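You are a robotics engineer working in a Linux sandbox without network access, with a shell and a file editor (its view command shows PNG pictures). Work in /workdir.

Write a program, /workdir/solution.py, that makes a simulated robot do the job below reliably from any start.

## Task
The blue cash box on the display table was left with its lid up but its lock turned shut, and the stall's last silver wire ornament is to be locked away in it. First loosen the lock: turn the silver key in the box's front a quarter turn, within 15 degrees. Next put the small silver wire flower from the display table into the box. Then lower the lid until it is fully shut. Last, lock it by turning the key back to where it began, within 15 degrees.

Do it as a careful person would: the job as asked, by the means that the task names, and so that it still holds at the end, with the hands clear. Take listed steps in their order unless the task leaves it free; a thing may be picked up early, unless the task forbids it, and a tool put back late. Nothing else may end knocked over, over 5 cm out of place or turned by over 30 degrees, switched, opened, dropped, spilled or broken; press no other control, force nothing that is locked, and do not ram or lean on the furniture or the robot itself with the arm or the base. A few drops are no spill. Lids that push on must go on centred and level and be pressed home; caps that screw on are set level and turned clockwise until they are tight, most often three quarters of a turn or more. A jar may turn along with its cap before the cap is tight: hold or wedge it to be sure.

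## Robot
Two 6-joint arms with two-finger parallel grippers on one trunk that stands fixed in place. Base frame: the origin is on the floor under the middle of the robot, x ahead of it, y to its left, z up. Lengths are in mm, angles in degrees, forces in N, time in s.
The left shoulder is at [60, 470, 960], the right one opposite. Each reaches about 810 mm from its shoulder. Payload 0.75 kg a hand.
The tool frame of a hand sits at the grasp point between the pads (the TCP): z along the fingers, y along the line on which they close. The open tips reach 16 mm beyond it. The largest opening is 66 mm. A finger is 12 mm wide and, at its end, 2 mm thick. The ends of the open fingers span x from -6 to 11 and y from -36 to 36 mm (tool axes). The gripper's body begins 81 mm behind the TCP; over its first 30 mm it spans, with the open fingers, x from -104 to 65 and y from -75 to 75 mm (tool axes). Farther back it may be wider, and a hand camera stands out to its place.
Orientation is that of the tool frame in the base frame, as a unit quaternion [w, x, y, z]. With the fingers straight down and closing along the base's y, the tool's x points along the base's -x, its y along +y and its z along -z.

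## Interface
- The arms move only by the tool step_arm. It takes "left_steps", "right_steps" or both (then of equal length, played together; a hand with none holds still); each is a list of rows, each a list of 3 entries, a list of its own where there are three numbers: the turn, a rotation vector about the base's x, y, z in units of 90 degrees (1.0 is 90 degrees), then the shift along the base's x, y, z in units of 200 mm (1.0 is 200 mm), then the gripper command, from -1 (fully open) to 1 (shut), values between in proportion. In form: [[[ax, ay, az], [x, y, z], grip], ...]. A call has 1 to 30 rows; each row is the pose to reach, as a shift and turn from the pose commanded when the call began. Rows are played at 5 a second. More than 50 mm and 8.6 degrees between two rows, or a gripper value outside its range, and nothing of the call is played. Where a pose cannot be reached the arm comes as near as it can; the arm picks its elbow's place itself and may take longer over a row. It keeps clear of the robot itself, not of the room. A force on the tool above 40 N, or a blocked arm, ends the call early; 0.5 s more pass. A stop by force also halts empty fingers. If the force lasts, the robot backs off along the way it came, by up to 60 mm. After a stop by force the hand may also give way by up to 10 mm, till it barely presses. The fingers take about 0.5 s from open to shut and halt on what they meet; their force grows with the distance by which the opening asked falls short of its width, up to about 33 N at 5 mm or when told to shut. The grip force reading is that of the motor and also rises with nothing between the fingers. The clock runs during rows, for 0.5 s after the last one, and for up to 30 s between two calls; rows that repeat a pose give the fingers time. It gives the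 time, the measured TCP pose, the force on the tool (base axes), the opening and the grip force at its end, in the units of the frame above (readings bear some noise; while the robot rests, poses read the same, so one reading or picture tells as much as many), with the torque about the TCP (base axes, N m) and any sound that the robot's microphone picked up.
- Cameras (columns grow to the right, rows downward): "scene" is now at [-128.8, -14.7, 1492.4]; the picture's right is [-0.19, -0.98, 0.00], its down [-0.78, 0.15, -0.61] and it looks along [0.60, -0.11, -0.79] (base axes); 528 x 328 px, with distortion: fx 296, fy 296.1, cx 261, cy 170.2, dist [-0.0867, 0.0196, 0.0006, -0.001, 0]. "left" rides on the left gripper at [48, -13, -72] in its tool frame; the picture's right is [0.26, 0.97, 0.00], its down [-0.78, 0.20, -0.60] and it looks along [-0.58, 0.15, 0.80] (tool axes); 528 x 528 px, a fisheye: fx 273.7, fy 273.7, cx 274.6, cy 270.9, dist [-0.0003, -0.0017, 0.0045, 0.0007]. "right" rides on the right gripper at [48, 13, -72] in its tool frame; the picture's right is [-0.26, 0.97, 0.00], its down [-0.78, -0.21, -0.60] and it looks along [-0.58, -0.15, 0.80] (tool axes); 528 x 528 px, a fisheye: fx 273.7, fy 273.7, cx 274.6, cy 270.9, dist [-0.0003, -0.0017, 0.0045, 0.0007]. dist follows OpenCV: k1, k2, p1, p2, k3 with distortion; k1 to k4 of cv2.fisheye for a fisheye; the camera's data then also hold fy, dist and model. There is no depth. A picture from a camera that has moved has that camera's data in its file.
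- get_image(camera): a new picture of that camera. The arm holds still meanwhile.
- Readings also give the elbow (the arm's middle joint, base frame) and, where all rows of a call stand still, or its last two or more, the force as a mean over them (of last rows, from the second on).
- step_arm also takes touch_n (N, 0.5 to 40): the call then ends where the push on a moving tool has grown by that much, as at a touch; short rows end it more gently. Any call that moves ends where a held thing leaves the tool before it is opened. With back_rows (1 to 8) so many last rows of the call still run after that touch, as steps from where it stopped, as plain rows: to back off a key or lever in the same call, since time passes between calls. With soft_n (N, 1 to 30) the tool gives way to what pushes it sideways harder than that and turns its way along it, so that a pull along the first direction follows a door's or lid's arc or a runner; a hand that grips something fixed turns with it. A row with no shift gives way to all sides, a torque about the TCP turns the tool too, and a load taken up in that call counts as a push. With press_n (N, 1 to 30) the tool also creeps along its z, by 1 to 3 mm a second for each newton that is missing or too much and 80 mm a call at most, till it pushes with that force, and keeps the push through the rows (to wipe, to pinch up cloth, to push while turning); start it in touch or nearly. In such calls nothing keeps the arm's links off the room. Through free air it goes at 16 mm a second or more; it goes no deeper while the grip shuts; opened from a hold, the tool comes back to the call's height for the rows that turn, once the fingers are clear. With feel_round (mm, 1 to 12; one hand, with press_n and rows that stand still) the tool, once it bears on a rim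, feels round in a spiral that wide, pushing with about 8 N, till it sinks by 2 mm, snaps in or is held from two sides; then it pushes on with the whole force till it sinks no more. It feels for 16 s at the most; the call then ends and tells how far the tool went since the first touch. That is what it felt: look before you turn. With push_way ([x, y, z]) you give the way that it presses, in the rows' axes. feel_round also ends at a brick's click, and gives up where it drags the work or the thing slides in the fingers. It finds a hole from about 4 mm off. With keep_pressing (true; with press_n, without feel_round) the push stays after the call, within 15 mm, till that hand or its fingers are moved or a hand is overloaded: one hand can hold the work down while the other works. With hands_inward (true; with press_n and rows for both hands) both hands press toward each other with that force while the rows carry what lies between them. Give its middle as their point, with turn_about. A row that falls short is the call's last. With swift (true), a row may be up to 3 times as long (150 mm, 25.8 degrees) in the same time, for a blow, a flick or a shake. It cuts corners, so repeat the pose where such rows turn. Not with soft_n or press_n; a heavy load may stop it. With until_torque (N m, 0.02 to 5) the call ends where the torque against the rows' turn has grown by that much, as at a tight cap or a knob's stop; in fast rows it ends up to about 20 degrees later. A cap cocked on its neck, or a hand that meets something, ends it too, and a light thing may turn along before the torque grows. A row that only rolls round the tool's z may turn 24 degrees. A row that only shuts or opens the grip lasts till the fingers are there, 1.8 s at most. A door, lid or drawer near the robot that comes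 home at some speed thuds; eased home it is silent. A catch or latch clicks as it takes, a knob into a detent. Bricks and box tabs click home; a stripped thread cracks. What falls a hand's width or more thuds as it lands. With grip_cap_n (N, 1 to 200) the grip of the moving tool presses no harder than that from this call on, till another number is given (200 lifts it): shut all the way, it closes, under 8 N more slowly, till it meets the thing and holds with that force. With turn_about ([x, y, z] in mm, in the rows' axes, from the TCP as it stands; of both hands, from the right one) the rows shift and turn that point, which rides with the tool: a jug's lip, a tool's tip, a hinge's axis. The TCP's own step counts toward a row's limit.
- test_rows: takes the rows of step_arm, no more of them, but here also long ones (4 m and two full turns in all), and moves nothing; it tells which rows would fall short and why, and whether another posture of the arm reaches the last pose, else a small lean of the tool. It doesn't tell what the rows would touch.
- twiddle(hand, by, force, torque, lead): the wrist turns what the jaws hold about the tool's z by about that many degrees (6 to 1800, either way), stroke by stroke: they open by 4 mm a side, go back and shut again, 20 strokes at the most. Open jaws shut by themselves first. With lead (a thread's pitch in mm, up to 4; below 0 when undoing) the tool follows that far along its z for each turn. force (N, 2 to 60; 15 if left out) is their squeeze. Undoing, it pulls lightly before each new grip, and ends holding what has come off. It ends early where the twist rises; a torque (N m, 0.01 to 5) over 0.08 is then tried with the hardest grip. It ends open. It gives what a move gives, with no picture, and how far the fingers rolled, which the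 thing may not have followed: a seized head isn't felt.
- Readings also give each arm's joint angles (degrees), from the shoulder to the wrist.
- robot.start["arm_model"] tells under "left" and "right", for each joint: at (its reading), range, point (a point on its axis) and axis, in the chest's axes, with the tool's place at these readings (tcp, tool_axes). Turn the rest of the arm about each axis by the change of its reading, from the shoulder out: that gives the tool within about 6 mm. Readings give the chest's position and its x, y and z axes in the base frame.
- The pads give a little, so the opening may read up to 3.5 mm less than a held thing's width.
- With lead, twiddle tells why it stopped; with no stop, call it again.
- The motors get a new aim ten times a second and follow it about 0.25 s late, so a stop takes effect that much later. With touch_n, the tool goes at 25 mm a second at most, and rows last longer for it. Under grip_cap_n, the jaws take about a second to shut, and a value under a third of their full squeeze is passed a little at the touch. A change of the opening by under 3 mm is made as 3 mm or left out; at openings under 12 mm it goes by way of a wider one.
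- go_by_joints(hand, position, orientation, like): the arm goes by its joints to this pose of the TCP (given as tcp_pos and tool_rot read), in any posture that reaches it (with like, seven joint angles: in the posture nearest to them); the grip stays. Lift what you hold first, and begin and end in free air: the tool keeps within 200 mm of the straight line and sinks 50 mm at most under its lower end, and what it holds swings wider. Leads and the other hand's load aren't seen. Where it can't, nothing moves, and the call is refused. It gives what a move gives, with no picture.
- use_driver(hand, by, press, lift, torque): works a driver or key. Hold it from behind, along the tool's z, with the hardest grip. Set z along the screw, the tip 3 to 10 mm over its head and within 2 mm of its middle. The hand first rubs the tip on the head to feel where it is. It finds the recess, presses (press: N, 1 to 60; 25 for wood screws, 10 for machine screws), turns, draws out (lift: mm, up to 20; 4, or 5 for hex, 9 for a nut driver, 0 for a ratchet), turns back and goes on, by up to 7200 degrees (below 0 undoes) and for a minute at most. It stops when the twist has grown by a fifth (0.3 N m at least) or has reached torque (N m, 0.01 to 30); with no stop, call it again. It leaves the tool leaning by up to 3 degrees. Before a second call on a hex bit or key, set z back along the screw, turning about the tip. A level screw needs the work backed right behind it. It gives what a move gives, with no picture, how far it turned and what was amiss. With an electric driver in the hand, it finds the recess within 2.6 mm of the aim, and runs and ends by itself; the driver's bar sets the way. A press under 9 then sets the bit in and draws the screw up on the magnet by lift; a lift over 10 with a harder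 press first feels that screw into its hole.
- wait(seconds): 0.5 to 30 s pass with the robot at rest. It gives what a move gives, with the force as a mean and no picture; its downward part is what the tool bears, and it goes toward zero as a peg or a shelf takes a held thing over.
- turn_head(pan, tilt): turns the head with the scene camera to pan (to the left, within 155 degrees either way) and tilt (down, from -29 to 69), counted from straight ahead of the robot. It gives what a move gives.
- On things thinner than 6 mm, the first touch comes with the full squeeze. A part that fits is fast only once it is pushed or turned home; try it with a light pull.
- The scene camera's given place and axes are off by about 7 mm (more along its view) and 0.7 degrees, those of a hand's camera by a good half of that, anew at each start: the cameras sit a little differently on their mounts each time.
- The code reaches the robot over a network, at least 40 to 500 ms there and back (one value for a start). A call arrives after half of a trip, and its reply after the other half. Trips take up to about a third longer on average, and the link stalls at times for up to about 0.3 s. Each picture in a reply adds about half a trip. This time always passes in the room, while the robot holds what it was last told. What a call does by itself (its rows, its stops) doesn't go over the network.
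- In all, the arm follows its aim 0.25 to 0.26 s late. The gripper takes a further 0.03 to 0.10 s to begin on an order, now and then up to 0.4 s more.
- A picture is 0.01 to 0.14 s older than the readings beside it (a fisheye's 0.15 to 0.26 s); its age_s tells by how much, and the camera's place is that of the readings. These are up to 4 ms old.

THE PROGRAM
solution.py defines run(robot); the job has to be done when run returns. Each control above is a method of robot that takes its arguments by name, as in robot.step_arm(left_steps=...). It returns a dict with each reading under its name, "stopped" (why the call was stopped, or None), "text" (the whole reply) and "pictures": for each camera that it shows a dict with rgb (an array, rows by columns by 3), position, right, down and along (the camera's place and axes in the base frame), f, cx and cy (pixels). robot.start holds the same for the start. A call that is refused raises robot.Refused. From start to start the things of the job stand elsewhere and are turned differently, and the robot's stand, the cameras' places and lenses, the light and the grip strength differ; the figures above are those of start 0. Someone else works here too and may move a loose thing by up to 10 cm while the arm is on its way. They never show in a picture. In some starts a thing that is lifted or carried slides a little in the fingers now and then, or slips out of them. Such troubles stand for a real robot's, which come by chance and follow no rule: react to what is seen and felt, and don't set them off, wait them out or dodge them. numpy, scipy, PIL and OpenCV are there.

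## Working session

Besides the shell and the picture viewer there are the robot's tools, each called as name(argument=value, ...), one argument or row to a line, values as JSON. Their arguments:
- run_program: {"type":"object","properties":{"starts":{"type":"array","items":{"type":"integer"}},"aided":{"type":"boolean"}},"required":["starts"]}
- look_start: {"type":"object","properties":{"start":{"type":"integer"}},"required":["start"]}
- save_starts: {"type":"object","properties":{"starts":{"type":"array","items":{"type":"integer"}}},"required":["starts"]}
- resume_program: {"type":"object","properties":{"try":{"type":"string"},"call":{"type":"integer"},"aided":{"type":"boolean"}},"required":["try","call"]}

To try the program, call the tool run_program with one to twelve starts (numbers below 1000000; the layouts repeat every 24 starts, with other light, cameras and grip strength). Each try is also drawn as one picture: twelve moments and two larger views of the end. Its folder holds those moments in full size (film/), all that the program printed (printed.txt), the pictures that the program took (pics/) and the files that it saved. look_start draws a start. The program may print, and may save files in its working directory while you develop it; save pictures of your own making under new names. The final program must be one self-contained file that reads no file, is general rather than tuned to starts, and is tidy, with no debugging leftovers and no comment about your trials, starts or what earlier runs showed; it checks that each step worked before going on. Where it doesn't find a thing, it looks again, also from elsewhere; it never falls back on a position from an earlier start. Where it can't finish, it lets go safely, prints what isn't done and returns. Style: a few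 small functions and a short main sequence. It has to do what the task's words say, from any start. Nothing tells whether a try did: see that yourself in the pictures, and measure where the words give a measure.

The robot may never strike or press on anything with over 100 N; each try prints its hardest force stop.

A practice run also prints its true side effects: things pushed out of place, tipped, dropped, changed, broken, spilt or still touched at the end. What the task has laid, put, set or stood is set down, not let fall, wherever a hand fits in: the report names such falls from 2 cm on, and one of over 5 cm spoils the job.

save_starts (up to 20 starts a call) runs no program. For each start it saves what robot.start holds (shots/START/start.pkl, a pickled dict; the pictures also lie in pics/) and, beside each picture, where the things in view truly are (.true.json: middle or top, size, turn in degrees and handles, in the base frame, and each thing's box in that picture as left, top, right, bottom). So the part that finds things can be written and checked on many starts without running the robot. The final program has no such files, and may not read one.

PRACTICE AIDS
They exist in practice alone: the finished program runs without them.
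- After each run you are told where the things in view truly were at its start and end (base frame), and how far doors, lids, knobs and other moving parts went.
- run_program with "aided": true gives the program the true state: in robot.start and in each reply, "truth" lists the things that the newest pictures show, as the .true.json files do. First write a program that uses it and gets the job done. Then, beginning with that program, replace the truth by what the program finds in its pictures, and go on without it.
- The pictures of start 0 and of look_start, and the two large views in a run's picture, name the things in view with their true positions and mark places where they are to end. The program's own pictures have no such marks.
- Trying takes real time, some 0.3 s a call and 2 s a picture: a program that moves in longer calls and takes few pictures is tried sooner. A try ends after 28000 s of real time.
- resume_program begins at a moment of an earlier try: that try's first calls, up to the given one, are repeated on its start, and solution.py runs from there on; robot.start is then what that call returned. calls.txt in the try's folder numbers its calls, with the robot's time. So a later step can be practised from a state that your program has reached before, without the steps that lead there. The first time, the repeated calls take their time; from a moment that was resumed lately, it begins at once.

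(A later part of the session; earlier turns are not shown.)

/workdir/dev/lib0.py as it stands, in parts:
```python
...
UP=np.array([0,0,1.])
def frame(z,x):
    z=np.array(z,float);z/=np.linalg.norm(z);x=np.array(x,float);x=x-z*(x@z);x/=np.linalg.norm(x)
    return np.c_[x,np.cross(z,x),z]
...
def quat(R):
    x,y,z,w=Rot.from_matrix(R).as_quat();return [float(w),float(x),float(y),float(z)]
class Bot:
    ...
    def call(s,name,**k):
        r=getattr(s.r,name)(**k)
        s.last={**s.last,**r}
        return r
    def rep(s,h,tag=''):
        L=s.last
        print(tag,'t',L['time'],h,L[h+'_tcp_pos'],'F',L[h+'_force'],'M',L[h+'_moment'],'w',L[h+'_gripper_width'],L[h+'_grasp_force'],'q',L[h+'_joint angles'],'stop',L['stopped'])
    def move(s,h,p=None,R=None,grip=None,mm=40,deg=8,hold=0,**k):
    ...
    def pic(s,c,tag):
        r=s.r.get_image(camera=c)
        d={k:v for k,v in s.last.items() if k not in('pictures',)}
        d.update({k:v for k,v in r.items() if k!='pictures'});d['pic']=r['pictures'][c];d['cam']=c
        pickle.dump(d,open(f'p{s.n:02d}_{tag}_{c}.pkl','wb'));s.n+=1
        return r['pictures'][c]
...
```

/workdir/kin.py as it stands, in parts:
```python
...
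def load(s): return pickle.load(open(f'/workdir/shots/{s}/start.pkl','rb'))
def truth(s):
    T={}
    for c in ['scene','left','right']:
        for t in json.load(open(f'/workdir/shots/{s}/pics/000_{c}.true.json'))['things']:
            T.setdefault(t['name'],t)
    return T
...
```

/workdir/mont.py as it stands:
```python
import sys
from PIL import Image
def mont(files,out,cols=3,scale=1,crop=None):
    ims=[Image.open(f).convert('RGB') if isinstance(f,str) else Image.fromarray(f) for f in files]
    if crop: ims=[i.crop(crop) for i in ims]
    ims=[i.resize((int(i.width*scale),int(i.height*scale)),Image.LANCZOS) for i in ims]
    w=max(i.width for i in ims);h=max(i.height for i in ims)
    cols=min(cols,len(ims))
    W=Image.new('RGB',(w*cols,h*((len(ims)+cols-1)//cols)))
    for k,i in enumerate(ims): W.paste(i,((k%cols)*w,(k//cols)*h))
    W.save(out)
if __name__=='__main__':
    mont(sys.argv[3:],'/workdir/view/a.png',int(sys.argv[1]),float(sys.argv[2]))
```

View /workdir/view/a.png

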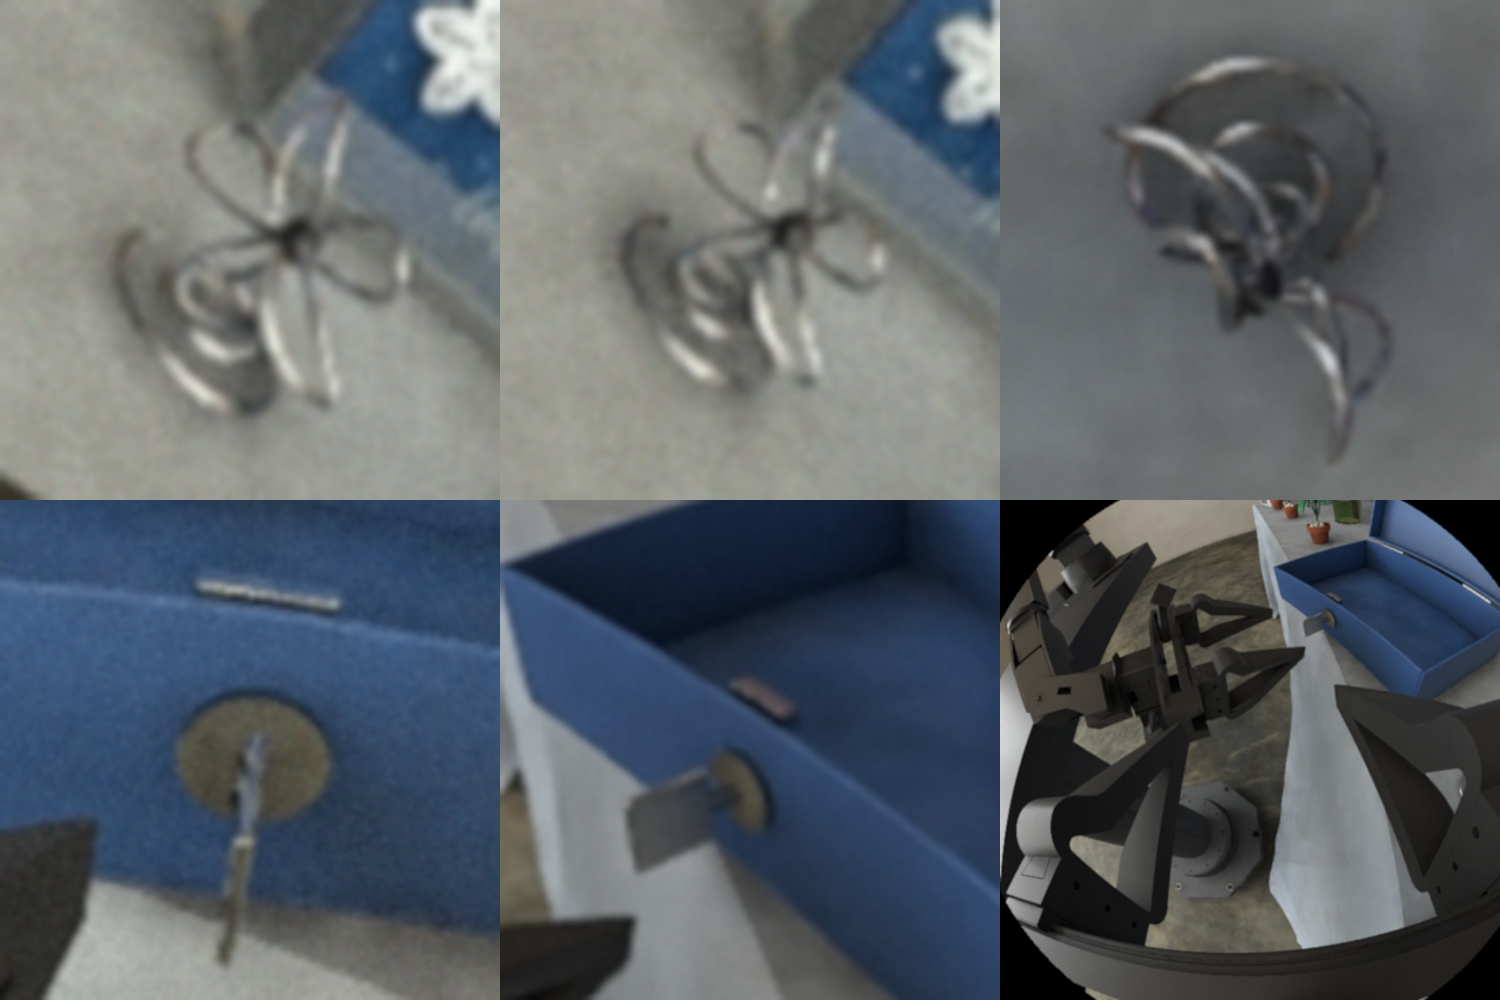

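```bash
cd /workdir; cat > t3.py <<'E'
from kin import *
np.set_printoptions(precision=2,suppress=True,linewidth=200)
for s in range(12):
    d=load(s)
    for h in ['left','right']:
        p=d['pictures'][h];w,x,y,z=d[h+'_tool_rot'];R=Rot.from_quat([x,y,z,w]).as_matrix()
        print(s,h,R.T@(p['position']-d[h+'_tcp_pos']),R.T@p['along'],R.T@p['right'],p['f'],p['cx'],p['cy'],p['dist'],p['rgb'].shape)
    p=d['pictures']['scene'];print('   ',p['f'],p['cx'],p['cy'],p['dist'],p['rgb'].shape)
E
python3 t3.py; python3 -c "
from mont import *
mont([f'shots/{s}/pics/000_{h}.png' for s in range(1,7) for h in ['left','right']],'view/a.png',4,0.75)"
```

```text
0 left [ 48.01 -12.87 -72.65] [-0.58  0.15  0.8 ] [ 0.26  0.97 -0.  ] 273.7 274.6 270.9 [-0. -0.  0.  0.] (528, 528, 3)
0 right [ 47.98  12.23 -72.07] [-0.58 -0.15  0.8 ] [-0.26  0.97 -0.  ] 273.7 274.6 270.9 [-0. -0.  0.  0.] (528, 528, 3)
    296.0 261.0 170.2 [-0.09  0.02  0.   -0.    0.  ] (328, 528, 3)
1 left [ 48.04 -12.62 -72.82] [-0.58  0.15  0.8 ] [ 0.26  0.97 -0.  ] 273.7 274.6 270.9 [-0. -0.  0.  0.] (528, 528, 3)
1 right [ 47.51  11.97 -72.14] [-0.58 -0.15  0.8 ] [-0.26  0.97 -0.  ] 273.7 274.6 270.9 [-0. -0.  0.  0.] (528, 528, 3)
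    240.8 261.0 170.2 [-0.09  0.02  0.   -0.    0.  ] (328, 528, 3)
2 left [ 48.34 -13.27 -72.55] [-0.58  0.15  0.8 ] [0.26 0.97 0.  ] 273.7 274.6 270.9 [-0. -0.  0.  0.] (528, 528, 3)
2 right [ 49.41  12.64 -71.86] [-0.58 -0.15  0.8 ] [-0.26  0.97  0.  ] 273.7 274.6 270.9 [-0. -0.  0.  0.] (528, 528, 3)
    282.2 261.0 170.2 [-0.09  0.02  0.   -0.    0.  ] (328, 528, 3)
3 left [ 48.69 -12.92 -72.51] [-0.58  0.15  0.8 ] [ 0.26  0.97 -0.  ] 273.7 274.6 270.9 [-0. -0.  0.  0.] (528, 528, 3)
3 right [ 47.6   13.72 -71.73] [-0.58 -0.15  0.8 ] [-0.26  0.97 -0.  ] 273.7 274.6 270.9 [-0. -0.  0.  0.] (528, 528, 3)
    291.7 261.0 170.2 [-0.09  0.02  0.   -0.    0.  ] (328, 528, 3)
4 left [ 47.86 -12.71 -72.62] [-0.58  0.15  0.8 ] [ 0.26  0.97 -0.  ] 273.7 274.6 270.9 [-0. -0.  0.  0.] (528, 528, 3)
4 right [ 48.26  11.88 -71.93] [-0.58 -0.15  0.8 ] [-0.26  0.97  0.  ] 273.7 274.6 270.9 [-0. -0.  0.  0.] (528, 528, 3)
    236.0 261.0 170.2 [-0.09  0.02  0.   -0.    0.  ] (328, 528, 3)
5 left [ 48.08 -12.67 -72.75] [-0.58  0.15  0.8 ] [0.25 0.97 0.  ] 273.7 274.6 270.9 [-0. -0.  0.  0.] (528, 528, 3)
5 right [ 48.76  12.13 -72.26] [-0.58 -0.16  0.8 ] [-0.26  0.97  0.  ] 273.7 274.6 270.9 [-0. -0.  0.  0.] (528, 528, 3)
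    247.4 261.0 170.2 [-0.09  0.02  0.   -0.    0.  ] (328, 528, 3)
6 left [ 48.78 -12.92 -72.92] [-0.58  0.15  0.8 ] [ 0.26  0.97 -0.  ] 273.7 274.6 270.9 [-0. -0.  0.  0.] (528, 528, 3)
6 right [ 48.68  13.77 -71.95] [-0.58 -0.15  0.8 ] [-0.26  0.97 -0.  ] 273.7 274.6 270.9 [-0. -0.  0.  0.] (528, 528, 3)
    275.9 261.0 170.2 [-0.09  0.02  0.   -0.    0.  ] (328, 528, 3)
7 left [ 48.28 -12.52 -72.62] [-0.58  0.15  0.8 ] [ 0.26  0.97 -0.  ] 273.7 274.6 270.9 [-0. -0.  0.  0.] (528, 528, 3)
7 right [ 47.28  12.23 -71.77] [-0.58 -0.15  0.8 ] [-0.26  0.97 -0.  ] 273.7 274.6 270.9 [-0. -0.  0.  0.] (528, 528, 3)
    248.6 261.0 170.2 [-0.09  0.02  0.   -0.    0.  ] (328, 528, 3)
8 left [ 48.48 -12.77 -72.65] [-0.58  0.15  0.8 ] [ 0.26  0.97 -0.  ] 273.7 274.6 270.9 [-0. -0.  0.  0.] (528, 528, 3)
8 right [ 47.6   13.57 -71.95] [-0.58 -0.15  0.8 ] [-0.26  0.97 -0.  ] 273.7 274.6 270.9 [-0. -0.  0.  0.] (528, 528, 3)
    274.8 261.0 170.2 [-0.09  0.02  0.   -0.    0.  ] (328, 528, 3)
9 left [ 48.44 -12.97 -73.04] [-0.58  0.15  0.8 ] [ 0.25  0.97 -0.  ] 273.7 274.6 270.9 [-0. -0.  0.  0.] (528, 528, 3)
9 right [ 49.23  12.48 -71.93] [-0.58 -0.15  0.8 ] [-0.26  0.97  0.  ] 273.7 274.6 270.9 [-0. -0.  0.  0.] (528, 528, 3)
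    252.5 261.0 170.2 [-0.09  0.02  0.   -0.    0.  ] (328, 528, 3)
10 left [ 48.61 -13.03 -72.57] [-0.58  0.15  0.8 ] [0.26 0.97 0.  ] 273.7 274.6 270.9 [-0. -0.  0.  0.] (528, 528, 3)
10 right [ 48.1   13.68 -71.95] [-0.58 -0.15  0.8 ] [-0.26  0.97  0.  ] 273.7 274.6 270.9 [-0. -0.  0.  0.] (528, 528, 3)
    228.3 261.0 170.2 [-0.09  0.02  0.   -0.    0.  ] (328, 528, 3)
11 left [ 48.25 -12.92 -72.42] [-0.58  0.15  0.8 ] [ 0.25  0.97 -0.  ] 273.7 274.6 270.9 [-0. -0.  0.  0.] (528, 528, 3)
11 right [ 48.78  13.78 -72.25] [-0.58 -0.15  0.8 ] [-0.26  0.97 -0.  ] 273.7 274.6 270.9 [-0. -0.  0.  0.] (528, 528, 3)
    301.6 261.0 170.2 [-0.09  0.02  0.   -0.    0.  ] (328, 528, 3)
```

View /workdir/view/a.png

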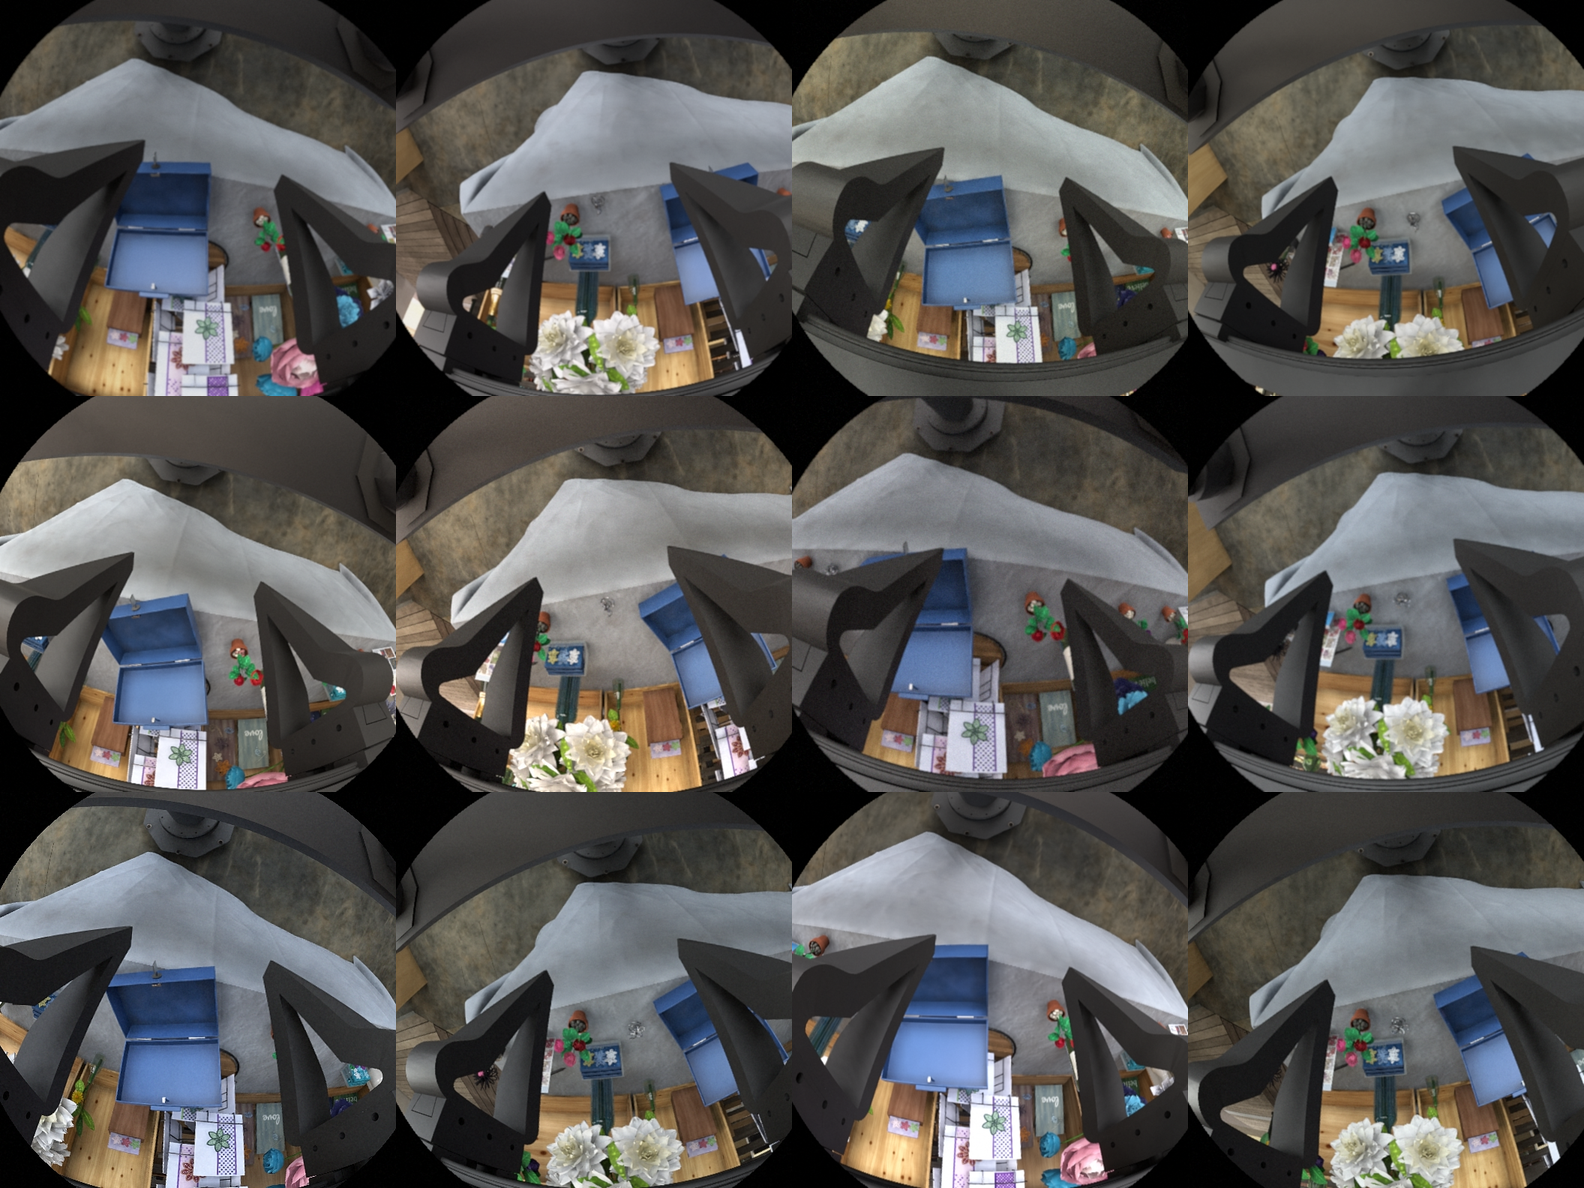

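```bash
cd /workdir; cat > dev/vis0.py <<'E'
import numpy as np, cv2, pickle
from scipy.spatial.transform import Rotation as Rot
from scipy.optimize import least_squares
from scipy import ndimage as ndi
from PIL import Image, ImageDraw
np.set_printoptions(precision=2,suppress=True,linewidth=200)
def T_(R,p):
    T=np.eye(4);T[:3,:3]=R;T[:3,3]=p;return T
def ap(T,P): return np.asarray(P)@T[:3,:3].T+T[:3,3]
def inv(T): return T_(T[:3,:3].T,-T[:3,:3].T@T[:3,3])
def camT(p):
    R=np.c_[p['right'],p['down'],p['along']]
    return T_(Rot.from_matrix(R).as_matrix(),p['position'])
def toolT(d,h):
    w,x,y,z=d[h+'_tool_rot'];return T_(Rot.from_quat([x,y,z,w]).as_matrix(),d[h+'_tcp_pos'])
def twist(x): return T_(Rot.from_rotvec(x[3:6],degrees=True).as_matrix(),x[:3])
def proj(p,P):
    x,y,z=np.moveaxis(P,-1,0);k=p['dist']
    if p['model']=='fisheye':
        r=np.maximum(np.hypot(x,y),1e-9);t=np.arctan2(r,z)
        s=t*(1+k[0]*t**2+k[1]*t**4+k[2]*t**6+k[3]*t**8)/r
        u,v=x*s,y*s
    else:
        x=x/z;y=y/z;r2=x*x+y*y;s=1+k[0]*r2+k[1]*r2**2+k[4]*r2**3
        u=x*s+2*k[2]*x*y+k[3]*(r2+2*x*x);v=y*s+k[2]*(r2+2*y*y)+2*k[3]*x*y
    return np.stack([p['f']*u+p['cx'],p['fy']*v+p['cy']],-1)
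def ray(p,uv):
    uv=np.asarray(uv,float);K=np.array([[p['f'],0,p['cx']],[0,p['fy'],p['cy']],[0,0,1]])
    if p['model']=='fisheye':
        a=(uv-[p['cx'],p['cy']])/[p['f'],p['fy']];td=np.maximum(np.linalg.norm(a,axis=-1),1e-9);t=td.copy();k=p['dist']
        for _ in range(8): t=td/(1+k[0]*t**2+k[1]*t**4+k[2]*t**6+k[3]*t**8)
        return np.concatenate([a*(np.sin(t)/td)[...,None],np.cos(t)[...,None]],-1)
    q=cv2.undistortPoints(uv.reshape(-1,1,2),K,np.array(p['dist'])).reshape(uv.shape)
    q=np.concatenate([q,np.ones(q.shape[:-1]+(1,))],-1);return q/np.linalg.norm(q,axis=-1,keepdims=True)
def boxT(b):
    return T_(Rot.from_euler('z',b['yaw']+90,degrees=True).as_matrix(),[b['centre'][0],b['centre'][1],740])
def seg(a,b,n=20): return np.linspace(np.array(a,float),np.array(b,float),n)
def draw(p,lines,S=3,crop=None,pts=None):
    im=Image.fromarray(p['rgb']);im=im.resize((im.width*S,im.height*S),Image.BICUBIC);D=ImageDraw.Draw(im)
    for L in lines:
        uv=(proj(p,L)+.5)*S-.5
        D.line([tuple(x) for x in uv],fill=(255,255,0),width=1)
    if pts is not None:
        for u,v in (np.array(pts)+.5)*S-.5: D.ellipse([u-1.5,v-1.5,u+1.5,v+1.5],fill=(255,0,0))
    if crop: im=im.crop([c*S for c in crop])
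    return np.array(im)
def boxlines(hx=85,hy=125,H=54):
    c=[(-hx,-hy),(-hx,hy),(hx,hy),(hx,-hy)];L=[]
    for i in range(4):
        a,b=c[i],c[(i+1)%4]
        L+=[seg(a+(0,),b+(0,)),seg(a+(H,),b+(H,)),seg(a+(0,),a+(H,))]
    return L
E
cat > t4.py <<'E'
import sys;sys.path.insert(0,'dev')
from vis0 import *
from mont import mont
import glob
B=boxT({'centre':[586,95],'yaw':-70})
ims=[]
for f in sorted(glob.glob('runs/004_start2/p0*.pkl')):
    d=pickle.load(open(f,'rb'));p=d['pic']
    if d['cam']=='scene' and 'p00' not in f: continue
    C=inv(camT(p))@B
    ims.append(draw(p,[ap(C,l) for l in boxlines()],S=1))
mont(ims,'view/a.png',3)
E
python3 t4.py
```

```text
(no output)
```

View /workdir/view/a.png

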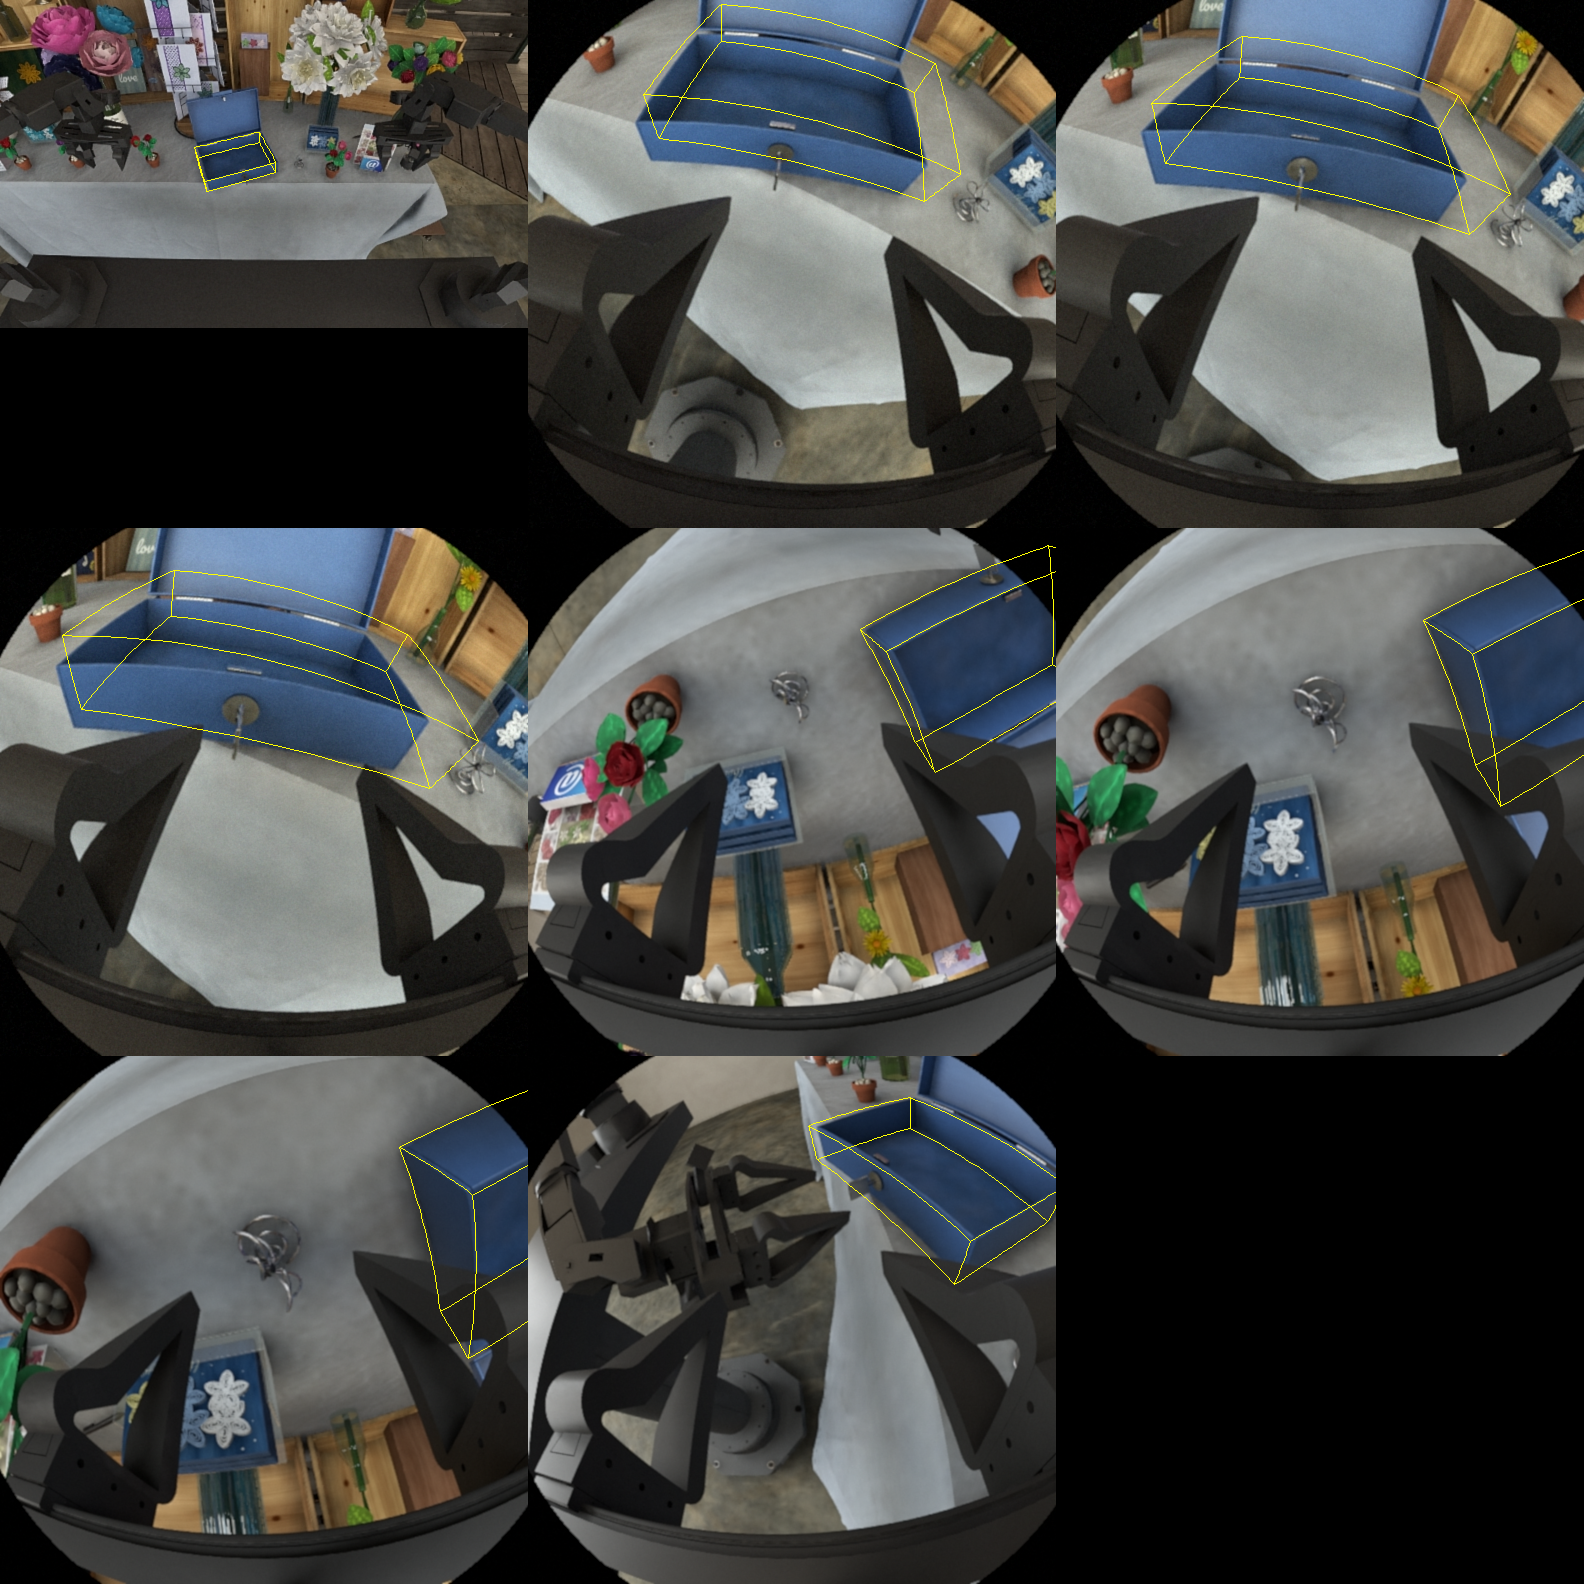

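```bash
cd /workdir; cat > t5.py <<'E'
import sys;sys.path.insert(0,'dev')
from vis0 import *
from kin import load,truth
from mont import mont
def beta(rgb):
    f=cv2.GaussianBlur(rgb.astype(np.float32),(0,0),1.0)
    return (f[...,2]-f[...,0])/(f[...,2]+f[...,0]+12),(f[...,2]-f[...,1])/(f[...,2]+f[...,1]+12)
for s in range(28):
    d=load(s);B=boxT(truth(s)['cash box']);out=[]
    for c in ['scene','left']:
        p=d['pictures'][c];b,g=beta(p['rgb']);C=inv(camT(p))
        def at(P,m): 
            u,v=proj(p,ap(C,P)).round().astype(int);return m[v,u]
        pts=[ap(B,[0,0,3]),ap(B,[-85,-70 if c=='scene' else 70,25]),ap(B,[122,0,130]),[470,50,550]]
        out.append(c+' '+' '.join(f'{at(P,b):5.2f}/{at(P,g):5.2f}' for P in pts)+f' med {np.median(b):.2f}')
    print(s,' | '.join(out))
E
python3 t5.py
```

```text
0 scene  0.34/ 0.18  0.35/ 0.20  0.26/ 0.16  0.02/ 0.01 med -0.04 | left  0.35/ 0.19  0.35/ 0.21  0.32/ 0.19  0.04/ 0.02 med -0.00
1 scene  0.38/ 0.22  0.35/ 0.20  0.25/ 0.14  0.04/ 0.02 med -0.05 | left  0.38/ 0.21  0.39/ 0.21  0.23/ 0.14  0.04/ 0.02 med -0.01
2 scene  0.29/ 0.16  0.37/ 0.19  0.25/ 0.14  0.02/ 0.00 med -0.05 | left  0.34/ 0.17  0.33/ 0.15  0.26/ 0.13 -0.00/-0.02 med -0.03
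3 scene  0.33/ 0.19  0.25/ 0.15  0.27/ 0.15 -0.02/-0.01 med -0.07 | left  0.33/ 0.18  0.01/-0.00  0.28/ 0.16  0.00/-0.01 med -0.04
4 scene  0.40/ 0.23  0.38/ 0.21  0.26/ 0.15  0.03/ 0.01 med -0.04 | left -0.04/ 0.01  0.01/ 0.00  0.28/ 0.16  0.03/ 0.01 med -0.01
5 scene  0.37/ 0.21  0.29/ 0.17 -0.04/-0.01  0.03/ 0.02 med -0.03 | left  0.39/ 0.22  0.41/ 0.23  0.31/ 0.17  0.06/ 0.03 med 0.03
6 scene  0.37/ 0.22  0.37/ 0.21  0.28/ 0.16  0.04/ 0.03 med -0.04 | left  0.36/ 0.21  0.36/ 0.21  0.27/ 0.16  0.04/ 0.03 med -0.00
7 scene  0.37/ 0.20  0.35/ 0.19  0.29/ 0.17  0.01/-0.01 med -0.06 | left  0.30/ 0.17  0.30/ 0.17  0.27/ 0.15 -0.02/-0.01 med -0.07
8 scene  0.30/ 0.18  0.20/ 0.12  0.16/ 0.12 -0.04/-0.01 med -0.12 | left  0.30/ 0.17  0.33/ 0.18  0.25/ 0.14 -0.03/-0.01 med -0.07
9 scene  0.34/ 0.20  0.28/ 0.17  0.27/ 0.16  0.01/ 0.01 med -0.07 | left  0.38/ 0.22  0.38/ 0.21  0.34/ 0.19  0.08/ 0.04 med 0.03
10 scene  0.44/ 0.27  0.42/ 0.24  0.33/ 0.18  0.10/ 0.06 med 0.01 | left  0.42/ 0.25  0.42/ 0.23  0.31/ 0.18  0.08/ 0.05 med 0.04
11 scene  0.37/ 0.21  0.28/ 0.16  0.30/ 0.17  0.03/ 0.02 med -0.04 | left  0.41/ 0.22  0.41/ 0.23  0.32/ 0.18  0.06/ 0.03 med 0.03
12 scene  0.39/ 0.23  0.11/ 0.07  0.34/ 0.20  0.04/ 0.03 med -0.03 | left  0.36/ 0.20  0.03/ 0.02  0.34/ 0.19  0.05/ 0.02 med 0.01
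13 scene  0.42/ 0.25  0.39/ 0.23  0.34/ 0.21  0.06/ 0.05 med -0.01 | left  0.41/ 0.23  0.37/ 0.21  0.34/ 0.20  0.07/ 0.04 med 0.03
14 scene  0.38/ 0.22  0.38/ 0.22 -0.05/-0.02  0.04/ 0.03 med -0.04 | left  0.34/ 0.20  0.32/ 0.19  0.27/ 0.16  0.02/ 0.02 med -0.01
15 scene  0.34/ 0.19  0.25/ 0.14  0.26/ 0.15 -0.01/-0.00 med -0.04 | left  0.37/ 0.20  0.39/ 0.20  0.31/ 0.17  0.04/ 0.01 med 0.02
16 scene  0.43/ 0.25  0.42/ 0.23  0.35/ 0.20  0.10/ 0.05 med 0.04 | left  0.43/ 0.26  0.13/ 0.08  0.38/ 0.22  0.13/ 0.08 med 0.09
17 scene  0.41/ 0.21  0.40/ 0.22  0.13/ 0.08  0.07/ 0.03 med 0.00 | left  0.42/ 0.23  0.42/ 0.23  0.33/ 0.18  0.10/ 0.05 med 0.05
18 scene  0.44/ 0.26  0.40/ 0.22  0.35/ 0.20  0.09/ 0.05 med 0.04 | left  0.41/ 0.25  0.19/ 0.11  0.33/ 0.19  0.08/ 0.05 med 0.04
19 scene  0.39/ 0.23  0.23/ 0.14  0.33/ 0.20  0.08/ 0.05 med -0.00 | left  0.41/ 0.23  0.43/ 0.24  0.36/ 0.20  0.09/ 0.05 med 0.07
20 scene  0.37/ 0.22  0.36/ 0.20  0.34/ 0.19  0.04/ 0.02 med -0.05 | left  0.35/ 0.21  0.09/ 0.04  0.40/ 0.21  0.08/ 0.04 med 0.04
21 scene  0.41/ 0.22  0.41/ 0.22  0.31/ 0.17  0.07/ 0.03 med -0.00 | left  0.37/ 0.20  0.37/ 0.20  0.29/ 0.16  0.04/ 0.02 med -0.00
22 scene  0.46/ 0.26  0.44/ 0.25  0.36/ 0.21  0.10/ 0.05 med 0.04 | left  0.33/ 0.20  0.04/ 0.03  0.31/ 0.19  0.03/ 0.03 med 0.00
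23 scene  0.33/ 0.18  0.28/ 0.15  0.31/ 0.17  0.01/-0.00 med -0.09 | left  0.32/ 0.18  0.17/ 0.09  0.30/ 0.16  0.02/ 0.00 med -0.03
24 scene  0.36/ 0.20  0.23/ 0.12 -0.02/-0.01  0.04/ 0.00 med -0.05 | left  0.36/ 0.21  0.37/ 0.20  0.33/ 0.18  0.05/ 0.02 med 0.00
25 scene  0.44/ 0.25  0.41/ 0.23  0.31/ 0.18  0.05/ 0.03 med -0.02 | left  0.37/ 0.21  0.37/ 0.21  0.25/ 0.15  0.01/ 0.01 med -0.02
26 scene  0.38/ 0.20  0.37/ 0.20  0.28/ 0.16  0.01/-0.00 med -0.04 | left  0.33/ 0.19  0.35/ 0.19  0.28/ 0.16 -0.00/-0.00 med -0.01
27 scene  0.36/ 0.21  0.35/ 0.19  0.31/ 0.18  0.03/ 0.02 med -0.06 | left  0.39/ 0.22  0.06/ 0.03  0.35/ 0.19  0.07/ 0.04 med 0.02
```

```bash
cd /workdir; cat > dev/e2.py <<'E'
def run(robot):
    B=Bot(robot)
    B.move('right',[300,-300,1050])
    B.move('left',[300,300,1050])
    for h,s in [('left',1),('right',-1)]:
        R=frame([1,-.3*s,-.35],UP)
        r=B.call('go_by_joints',hand=h,position=[410,150*s,790],orientation=quat(R),like=[60,50,0,84,-105,81,-29]);B.rep(h)
        for g in [-1,-.33,.33,.7,1]:
            B.move(h,grip=g,hold=4);B.rep(h)
            B.pic(h,'g')
        B.move(h,grip=-1,hold=4)
E
cat dev/lib0.py dev/e2.py > solution.py
```

```text
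(no output)
```

run_program(
  starts=[2],
  aided=true,
)

```text
start 2: the program ran to its end; ended at 38 s after 26 calls; force stops 0; side effects: none; picture: runs/005_start2/film.png
truly, at the start (base frame, mm): cash box key middle [502.0, 67.0, 774.0], turned to 0.0 degrees (shut 0.0, open 90.0); wire flower middle [587.0, -133.0, 762.0], turned 22.0 degrees; cash box middle [586.0, 95.0, 768.0], turned -70.0 degrees; cash box lid middle [707.0, 139.0, 874.0], turned to 105.0 degrees (shut 0.0, open 105.0); potted pink roses middle [538.0, -250.0, 814.0], turned -90.0 degrees
truly, at the end (base frame, mm): cash box key middle [502.0, 67.0, 774.0], turned to 0.0 degrees (shut 0.0, open 90.0); wire flower middle [587.0, -133.0, 762.0], turned 22.0 degrees; cash box middle [586.0, 95.0, 768.0], turned -70.0 degrees; cash box lid middle [707.0, 139.0, 874.0], turned to 105.0 degrees (shut 0.0, open 105.0); potted pink roses middle [538.0, -250.0, 814.0], turned -90.0 degrees; blue card pack middle [657.0, -220.0, 787.0], turned -98.0 degrees; blue card pack middle [675.0, -222.0, 787.0], turned -98.0 degrees; right acrylic card tray middle [675.0, -222.0, 785.0], turned -98.0 degrees; contact card bundle middle [562.0, -389.0, 773.0], turned -104.0 degrees; business card stand middle [562.0, -389.0, 760.0], turned -104.0 degrees; blue card pack middle [692.0, -225.0, 787.0], turned -98.0 degrees; picture sign middle [614.0, -402.0, 826.0], turned -104.0 degrees; potted scarlet roses middle [585.0, 409.0, 813.0], turned -90.0 degrees; black loop flower middle [564.0, -513.0, 836.0], turned -89.0 degrees; ribbed blue vase middle [800.0, -256.0, 863.0], turned -90.0 degrees; teal flower card middle [799.0, 231.0, 867.0], turned -90.0 degrees
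truly, parts that move: cash box key turns from 0 (shut) to 90 (open) degrees: 0 at the start, 0 to 0 on the way, 0 at the end; cash box lid turns from 0 (shut) to 105 (open) degrees: 105 at the start, 105 to 105 on the way, 105 at the end
   move right err [0.4 2.3 2. ] rot [0.1 0.5 0.1] stop None pics []
   move left err [-0.4 -3.  -0.2] rot [-0.   0.8 -0.1] stop None pics []
 t 7.2 left [411.3, 151.7, 789.0] F [2.1, -1.5, 5.2] M [-0.06, -0.26, 0.16] w 66.0 0.0 q [57.5, 41.7, 0.0, 124.6, -134.6, 61.4, -10.2] stop None
 t 8.9 left [410.6, 151.5, 788.5] F [2.7, -1.4, 4.3] M [-0.04, -0.12, 0.14] w 66.0 0.1 q [57.5, 41.7, 0.0, 124.7, -134.8, 61.4, -10.2] stop None
 t 11.2 left [409.9, 151.3, 787.3] F [1.6, -1.0, 2.7] M [-0.11, -0.29, 0.19] w 44.0 0.1 q [57.5, 41.8, 0.0, 124.7, -134.9, 61.1, -10.2] stop None
 t 13.9 left [409.7, 151.8, 786.8] F [1.5, -0.6, 5.6] M [0.16, 0.34, -0.1] w 22.0 0.1 q [57.5, 41.9, 0.0, 124.8, -134.9, 61.2, -10.2] stop None
 t 16.2 left [409.2, 151.7, 786.5] F [1.1, 1.5, 4.7] M [0.07, 0.31, -0.12] w 10.0 0.1 q [57.6, 41.9, 0.0, 124.8, -134.8, 61.3, -10.2] stop None
 t 18.4 left [408.9, 151.6, 786.3] F [0.2, 1.3, 7.3] M [0.06, 0.23, -0.07] w 0.0 26.1 q [57.6, 41.9, 0.0, 124.8, -134.8, 61.3, -10.2] stop None
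 t 24.4 right [411.6, -150.9, 788.9] F [2.0, 3.4, 2.1] M [0.15, -0.38, -0.21] w 66.0 0.0 q [57.4, 41.8, 0.0, 124.5, -134.8, 61.4, -10.1] stop None
 t 26.1 right [411.3, -151.0, 788.0] F [2.0, 2.9, 2.0] M [0.15, -0.36, -0.21] w 66.0 0.1 q [57.4, 41.8, 0.0, 124.6, -135.0, 61.3, -10.1] stop None
 t 28.4 right [409.9, -151.4, 787.0] F [1.6, 0.0, 4.6] M [-0.05, 0.38, 0.14] w 44.0 0.0 q [57.6, 41.9, 0.0, 124.7, -134.7, 61.4, -10.1] stop None
 t 30.6 right [409.3, -150.3, 787.0] F [0.7, 1.8, 4.2] M [0.0, 0.13, -0.12] w 22.0 0.1 q [57.6, 42.0, 0.0, 124.7, -135.2, 61.4, -10.1] stop None
 t 32.9 right [409.0, -150.3, 786.7] F [0.8, 2.9, 5.6] M [-0.12, 0.42, -0.02] w 10.0 0.2 q [57.6, 42.0, 0.0, 124.8, -135.4, 61.5, -9.9] stop None
 t 35.1 right [408.7, -150.6, 786.3] F [0.9, 2.3, 2.5] M [0.04, 0.1, 0.03] w 0.0 25.8 q [57.6, 42.0, 0.0, 124.8, -135.4, 61.5, -9.9] stop None
```

```bash
cd /workdir; python3 - <<'E'
import sys;sys.path.insert(0,'dev')
from vis0 import *
from mont import mont
import glob
F=sorted(glob.glob('runs/005_start2/p0*.pkl'))
P=[pickle.load(open(f,'rb'))['pic'] for f in F]
def g(a): return (255*(a/255.)**.6).astype(np.uint8)
im=[np.array(Image.fromarray(g(P[i]['rgb'])).crop((0,140,528,500)).resize((1584,1080),Image.BICUBIC)) for i in [0]]
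a=Image.fromarray(im[0]);D=ImageDraw.Draw(a)
for x in range(0,528,50): D.line([(x*3+1,0),(x*3+1,12)],fill=(255,0,0));D.text((x*3+3,10),str(x),fill=(255,0,0))
for y in range(150,500,50): D.line([(0,(y-140)*3+1),(12,(y-140)*3+1)],fill=(255,0,0));D.text((14,(y-140)*3),str(y),fill=(255,0,0))
a.save('view/a.png')
mont([g(P[i]['rgb'])[140:500] for i in [1,2,4,5,7,8]],'view/b.png',3)
E
```

```text
(no output)
```

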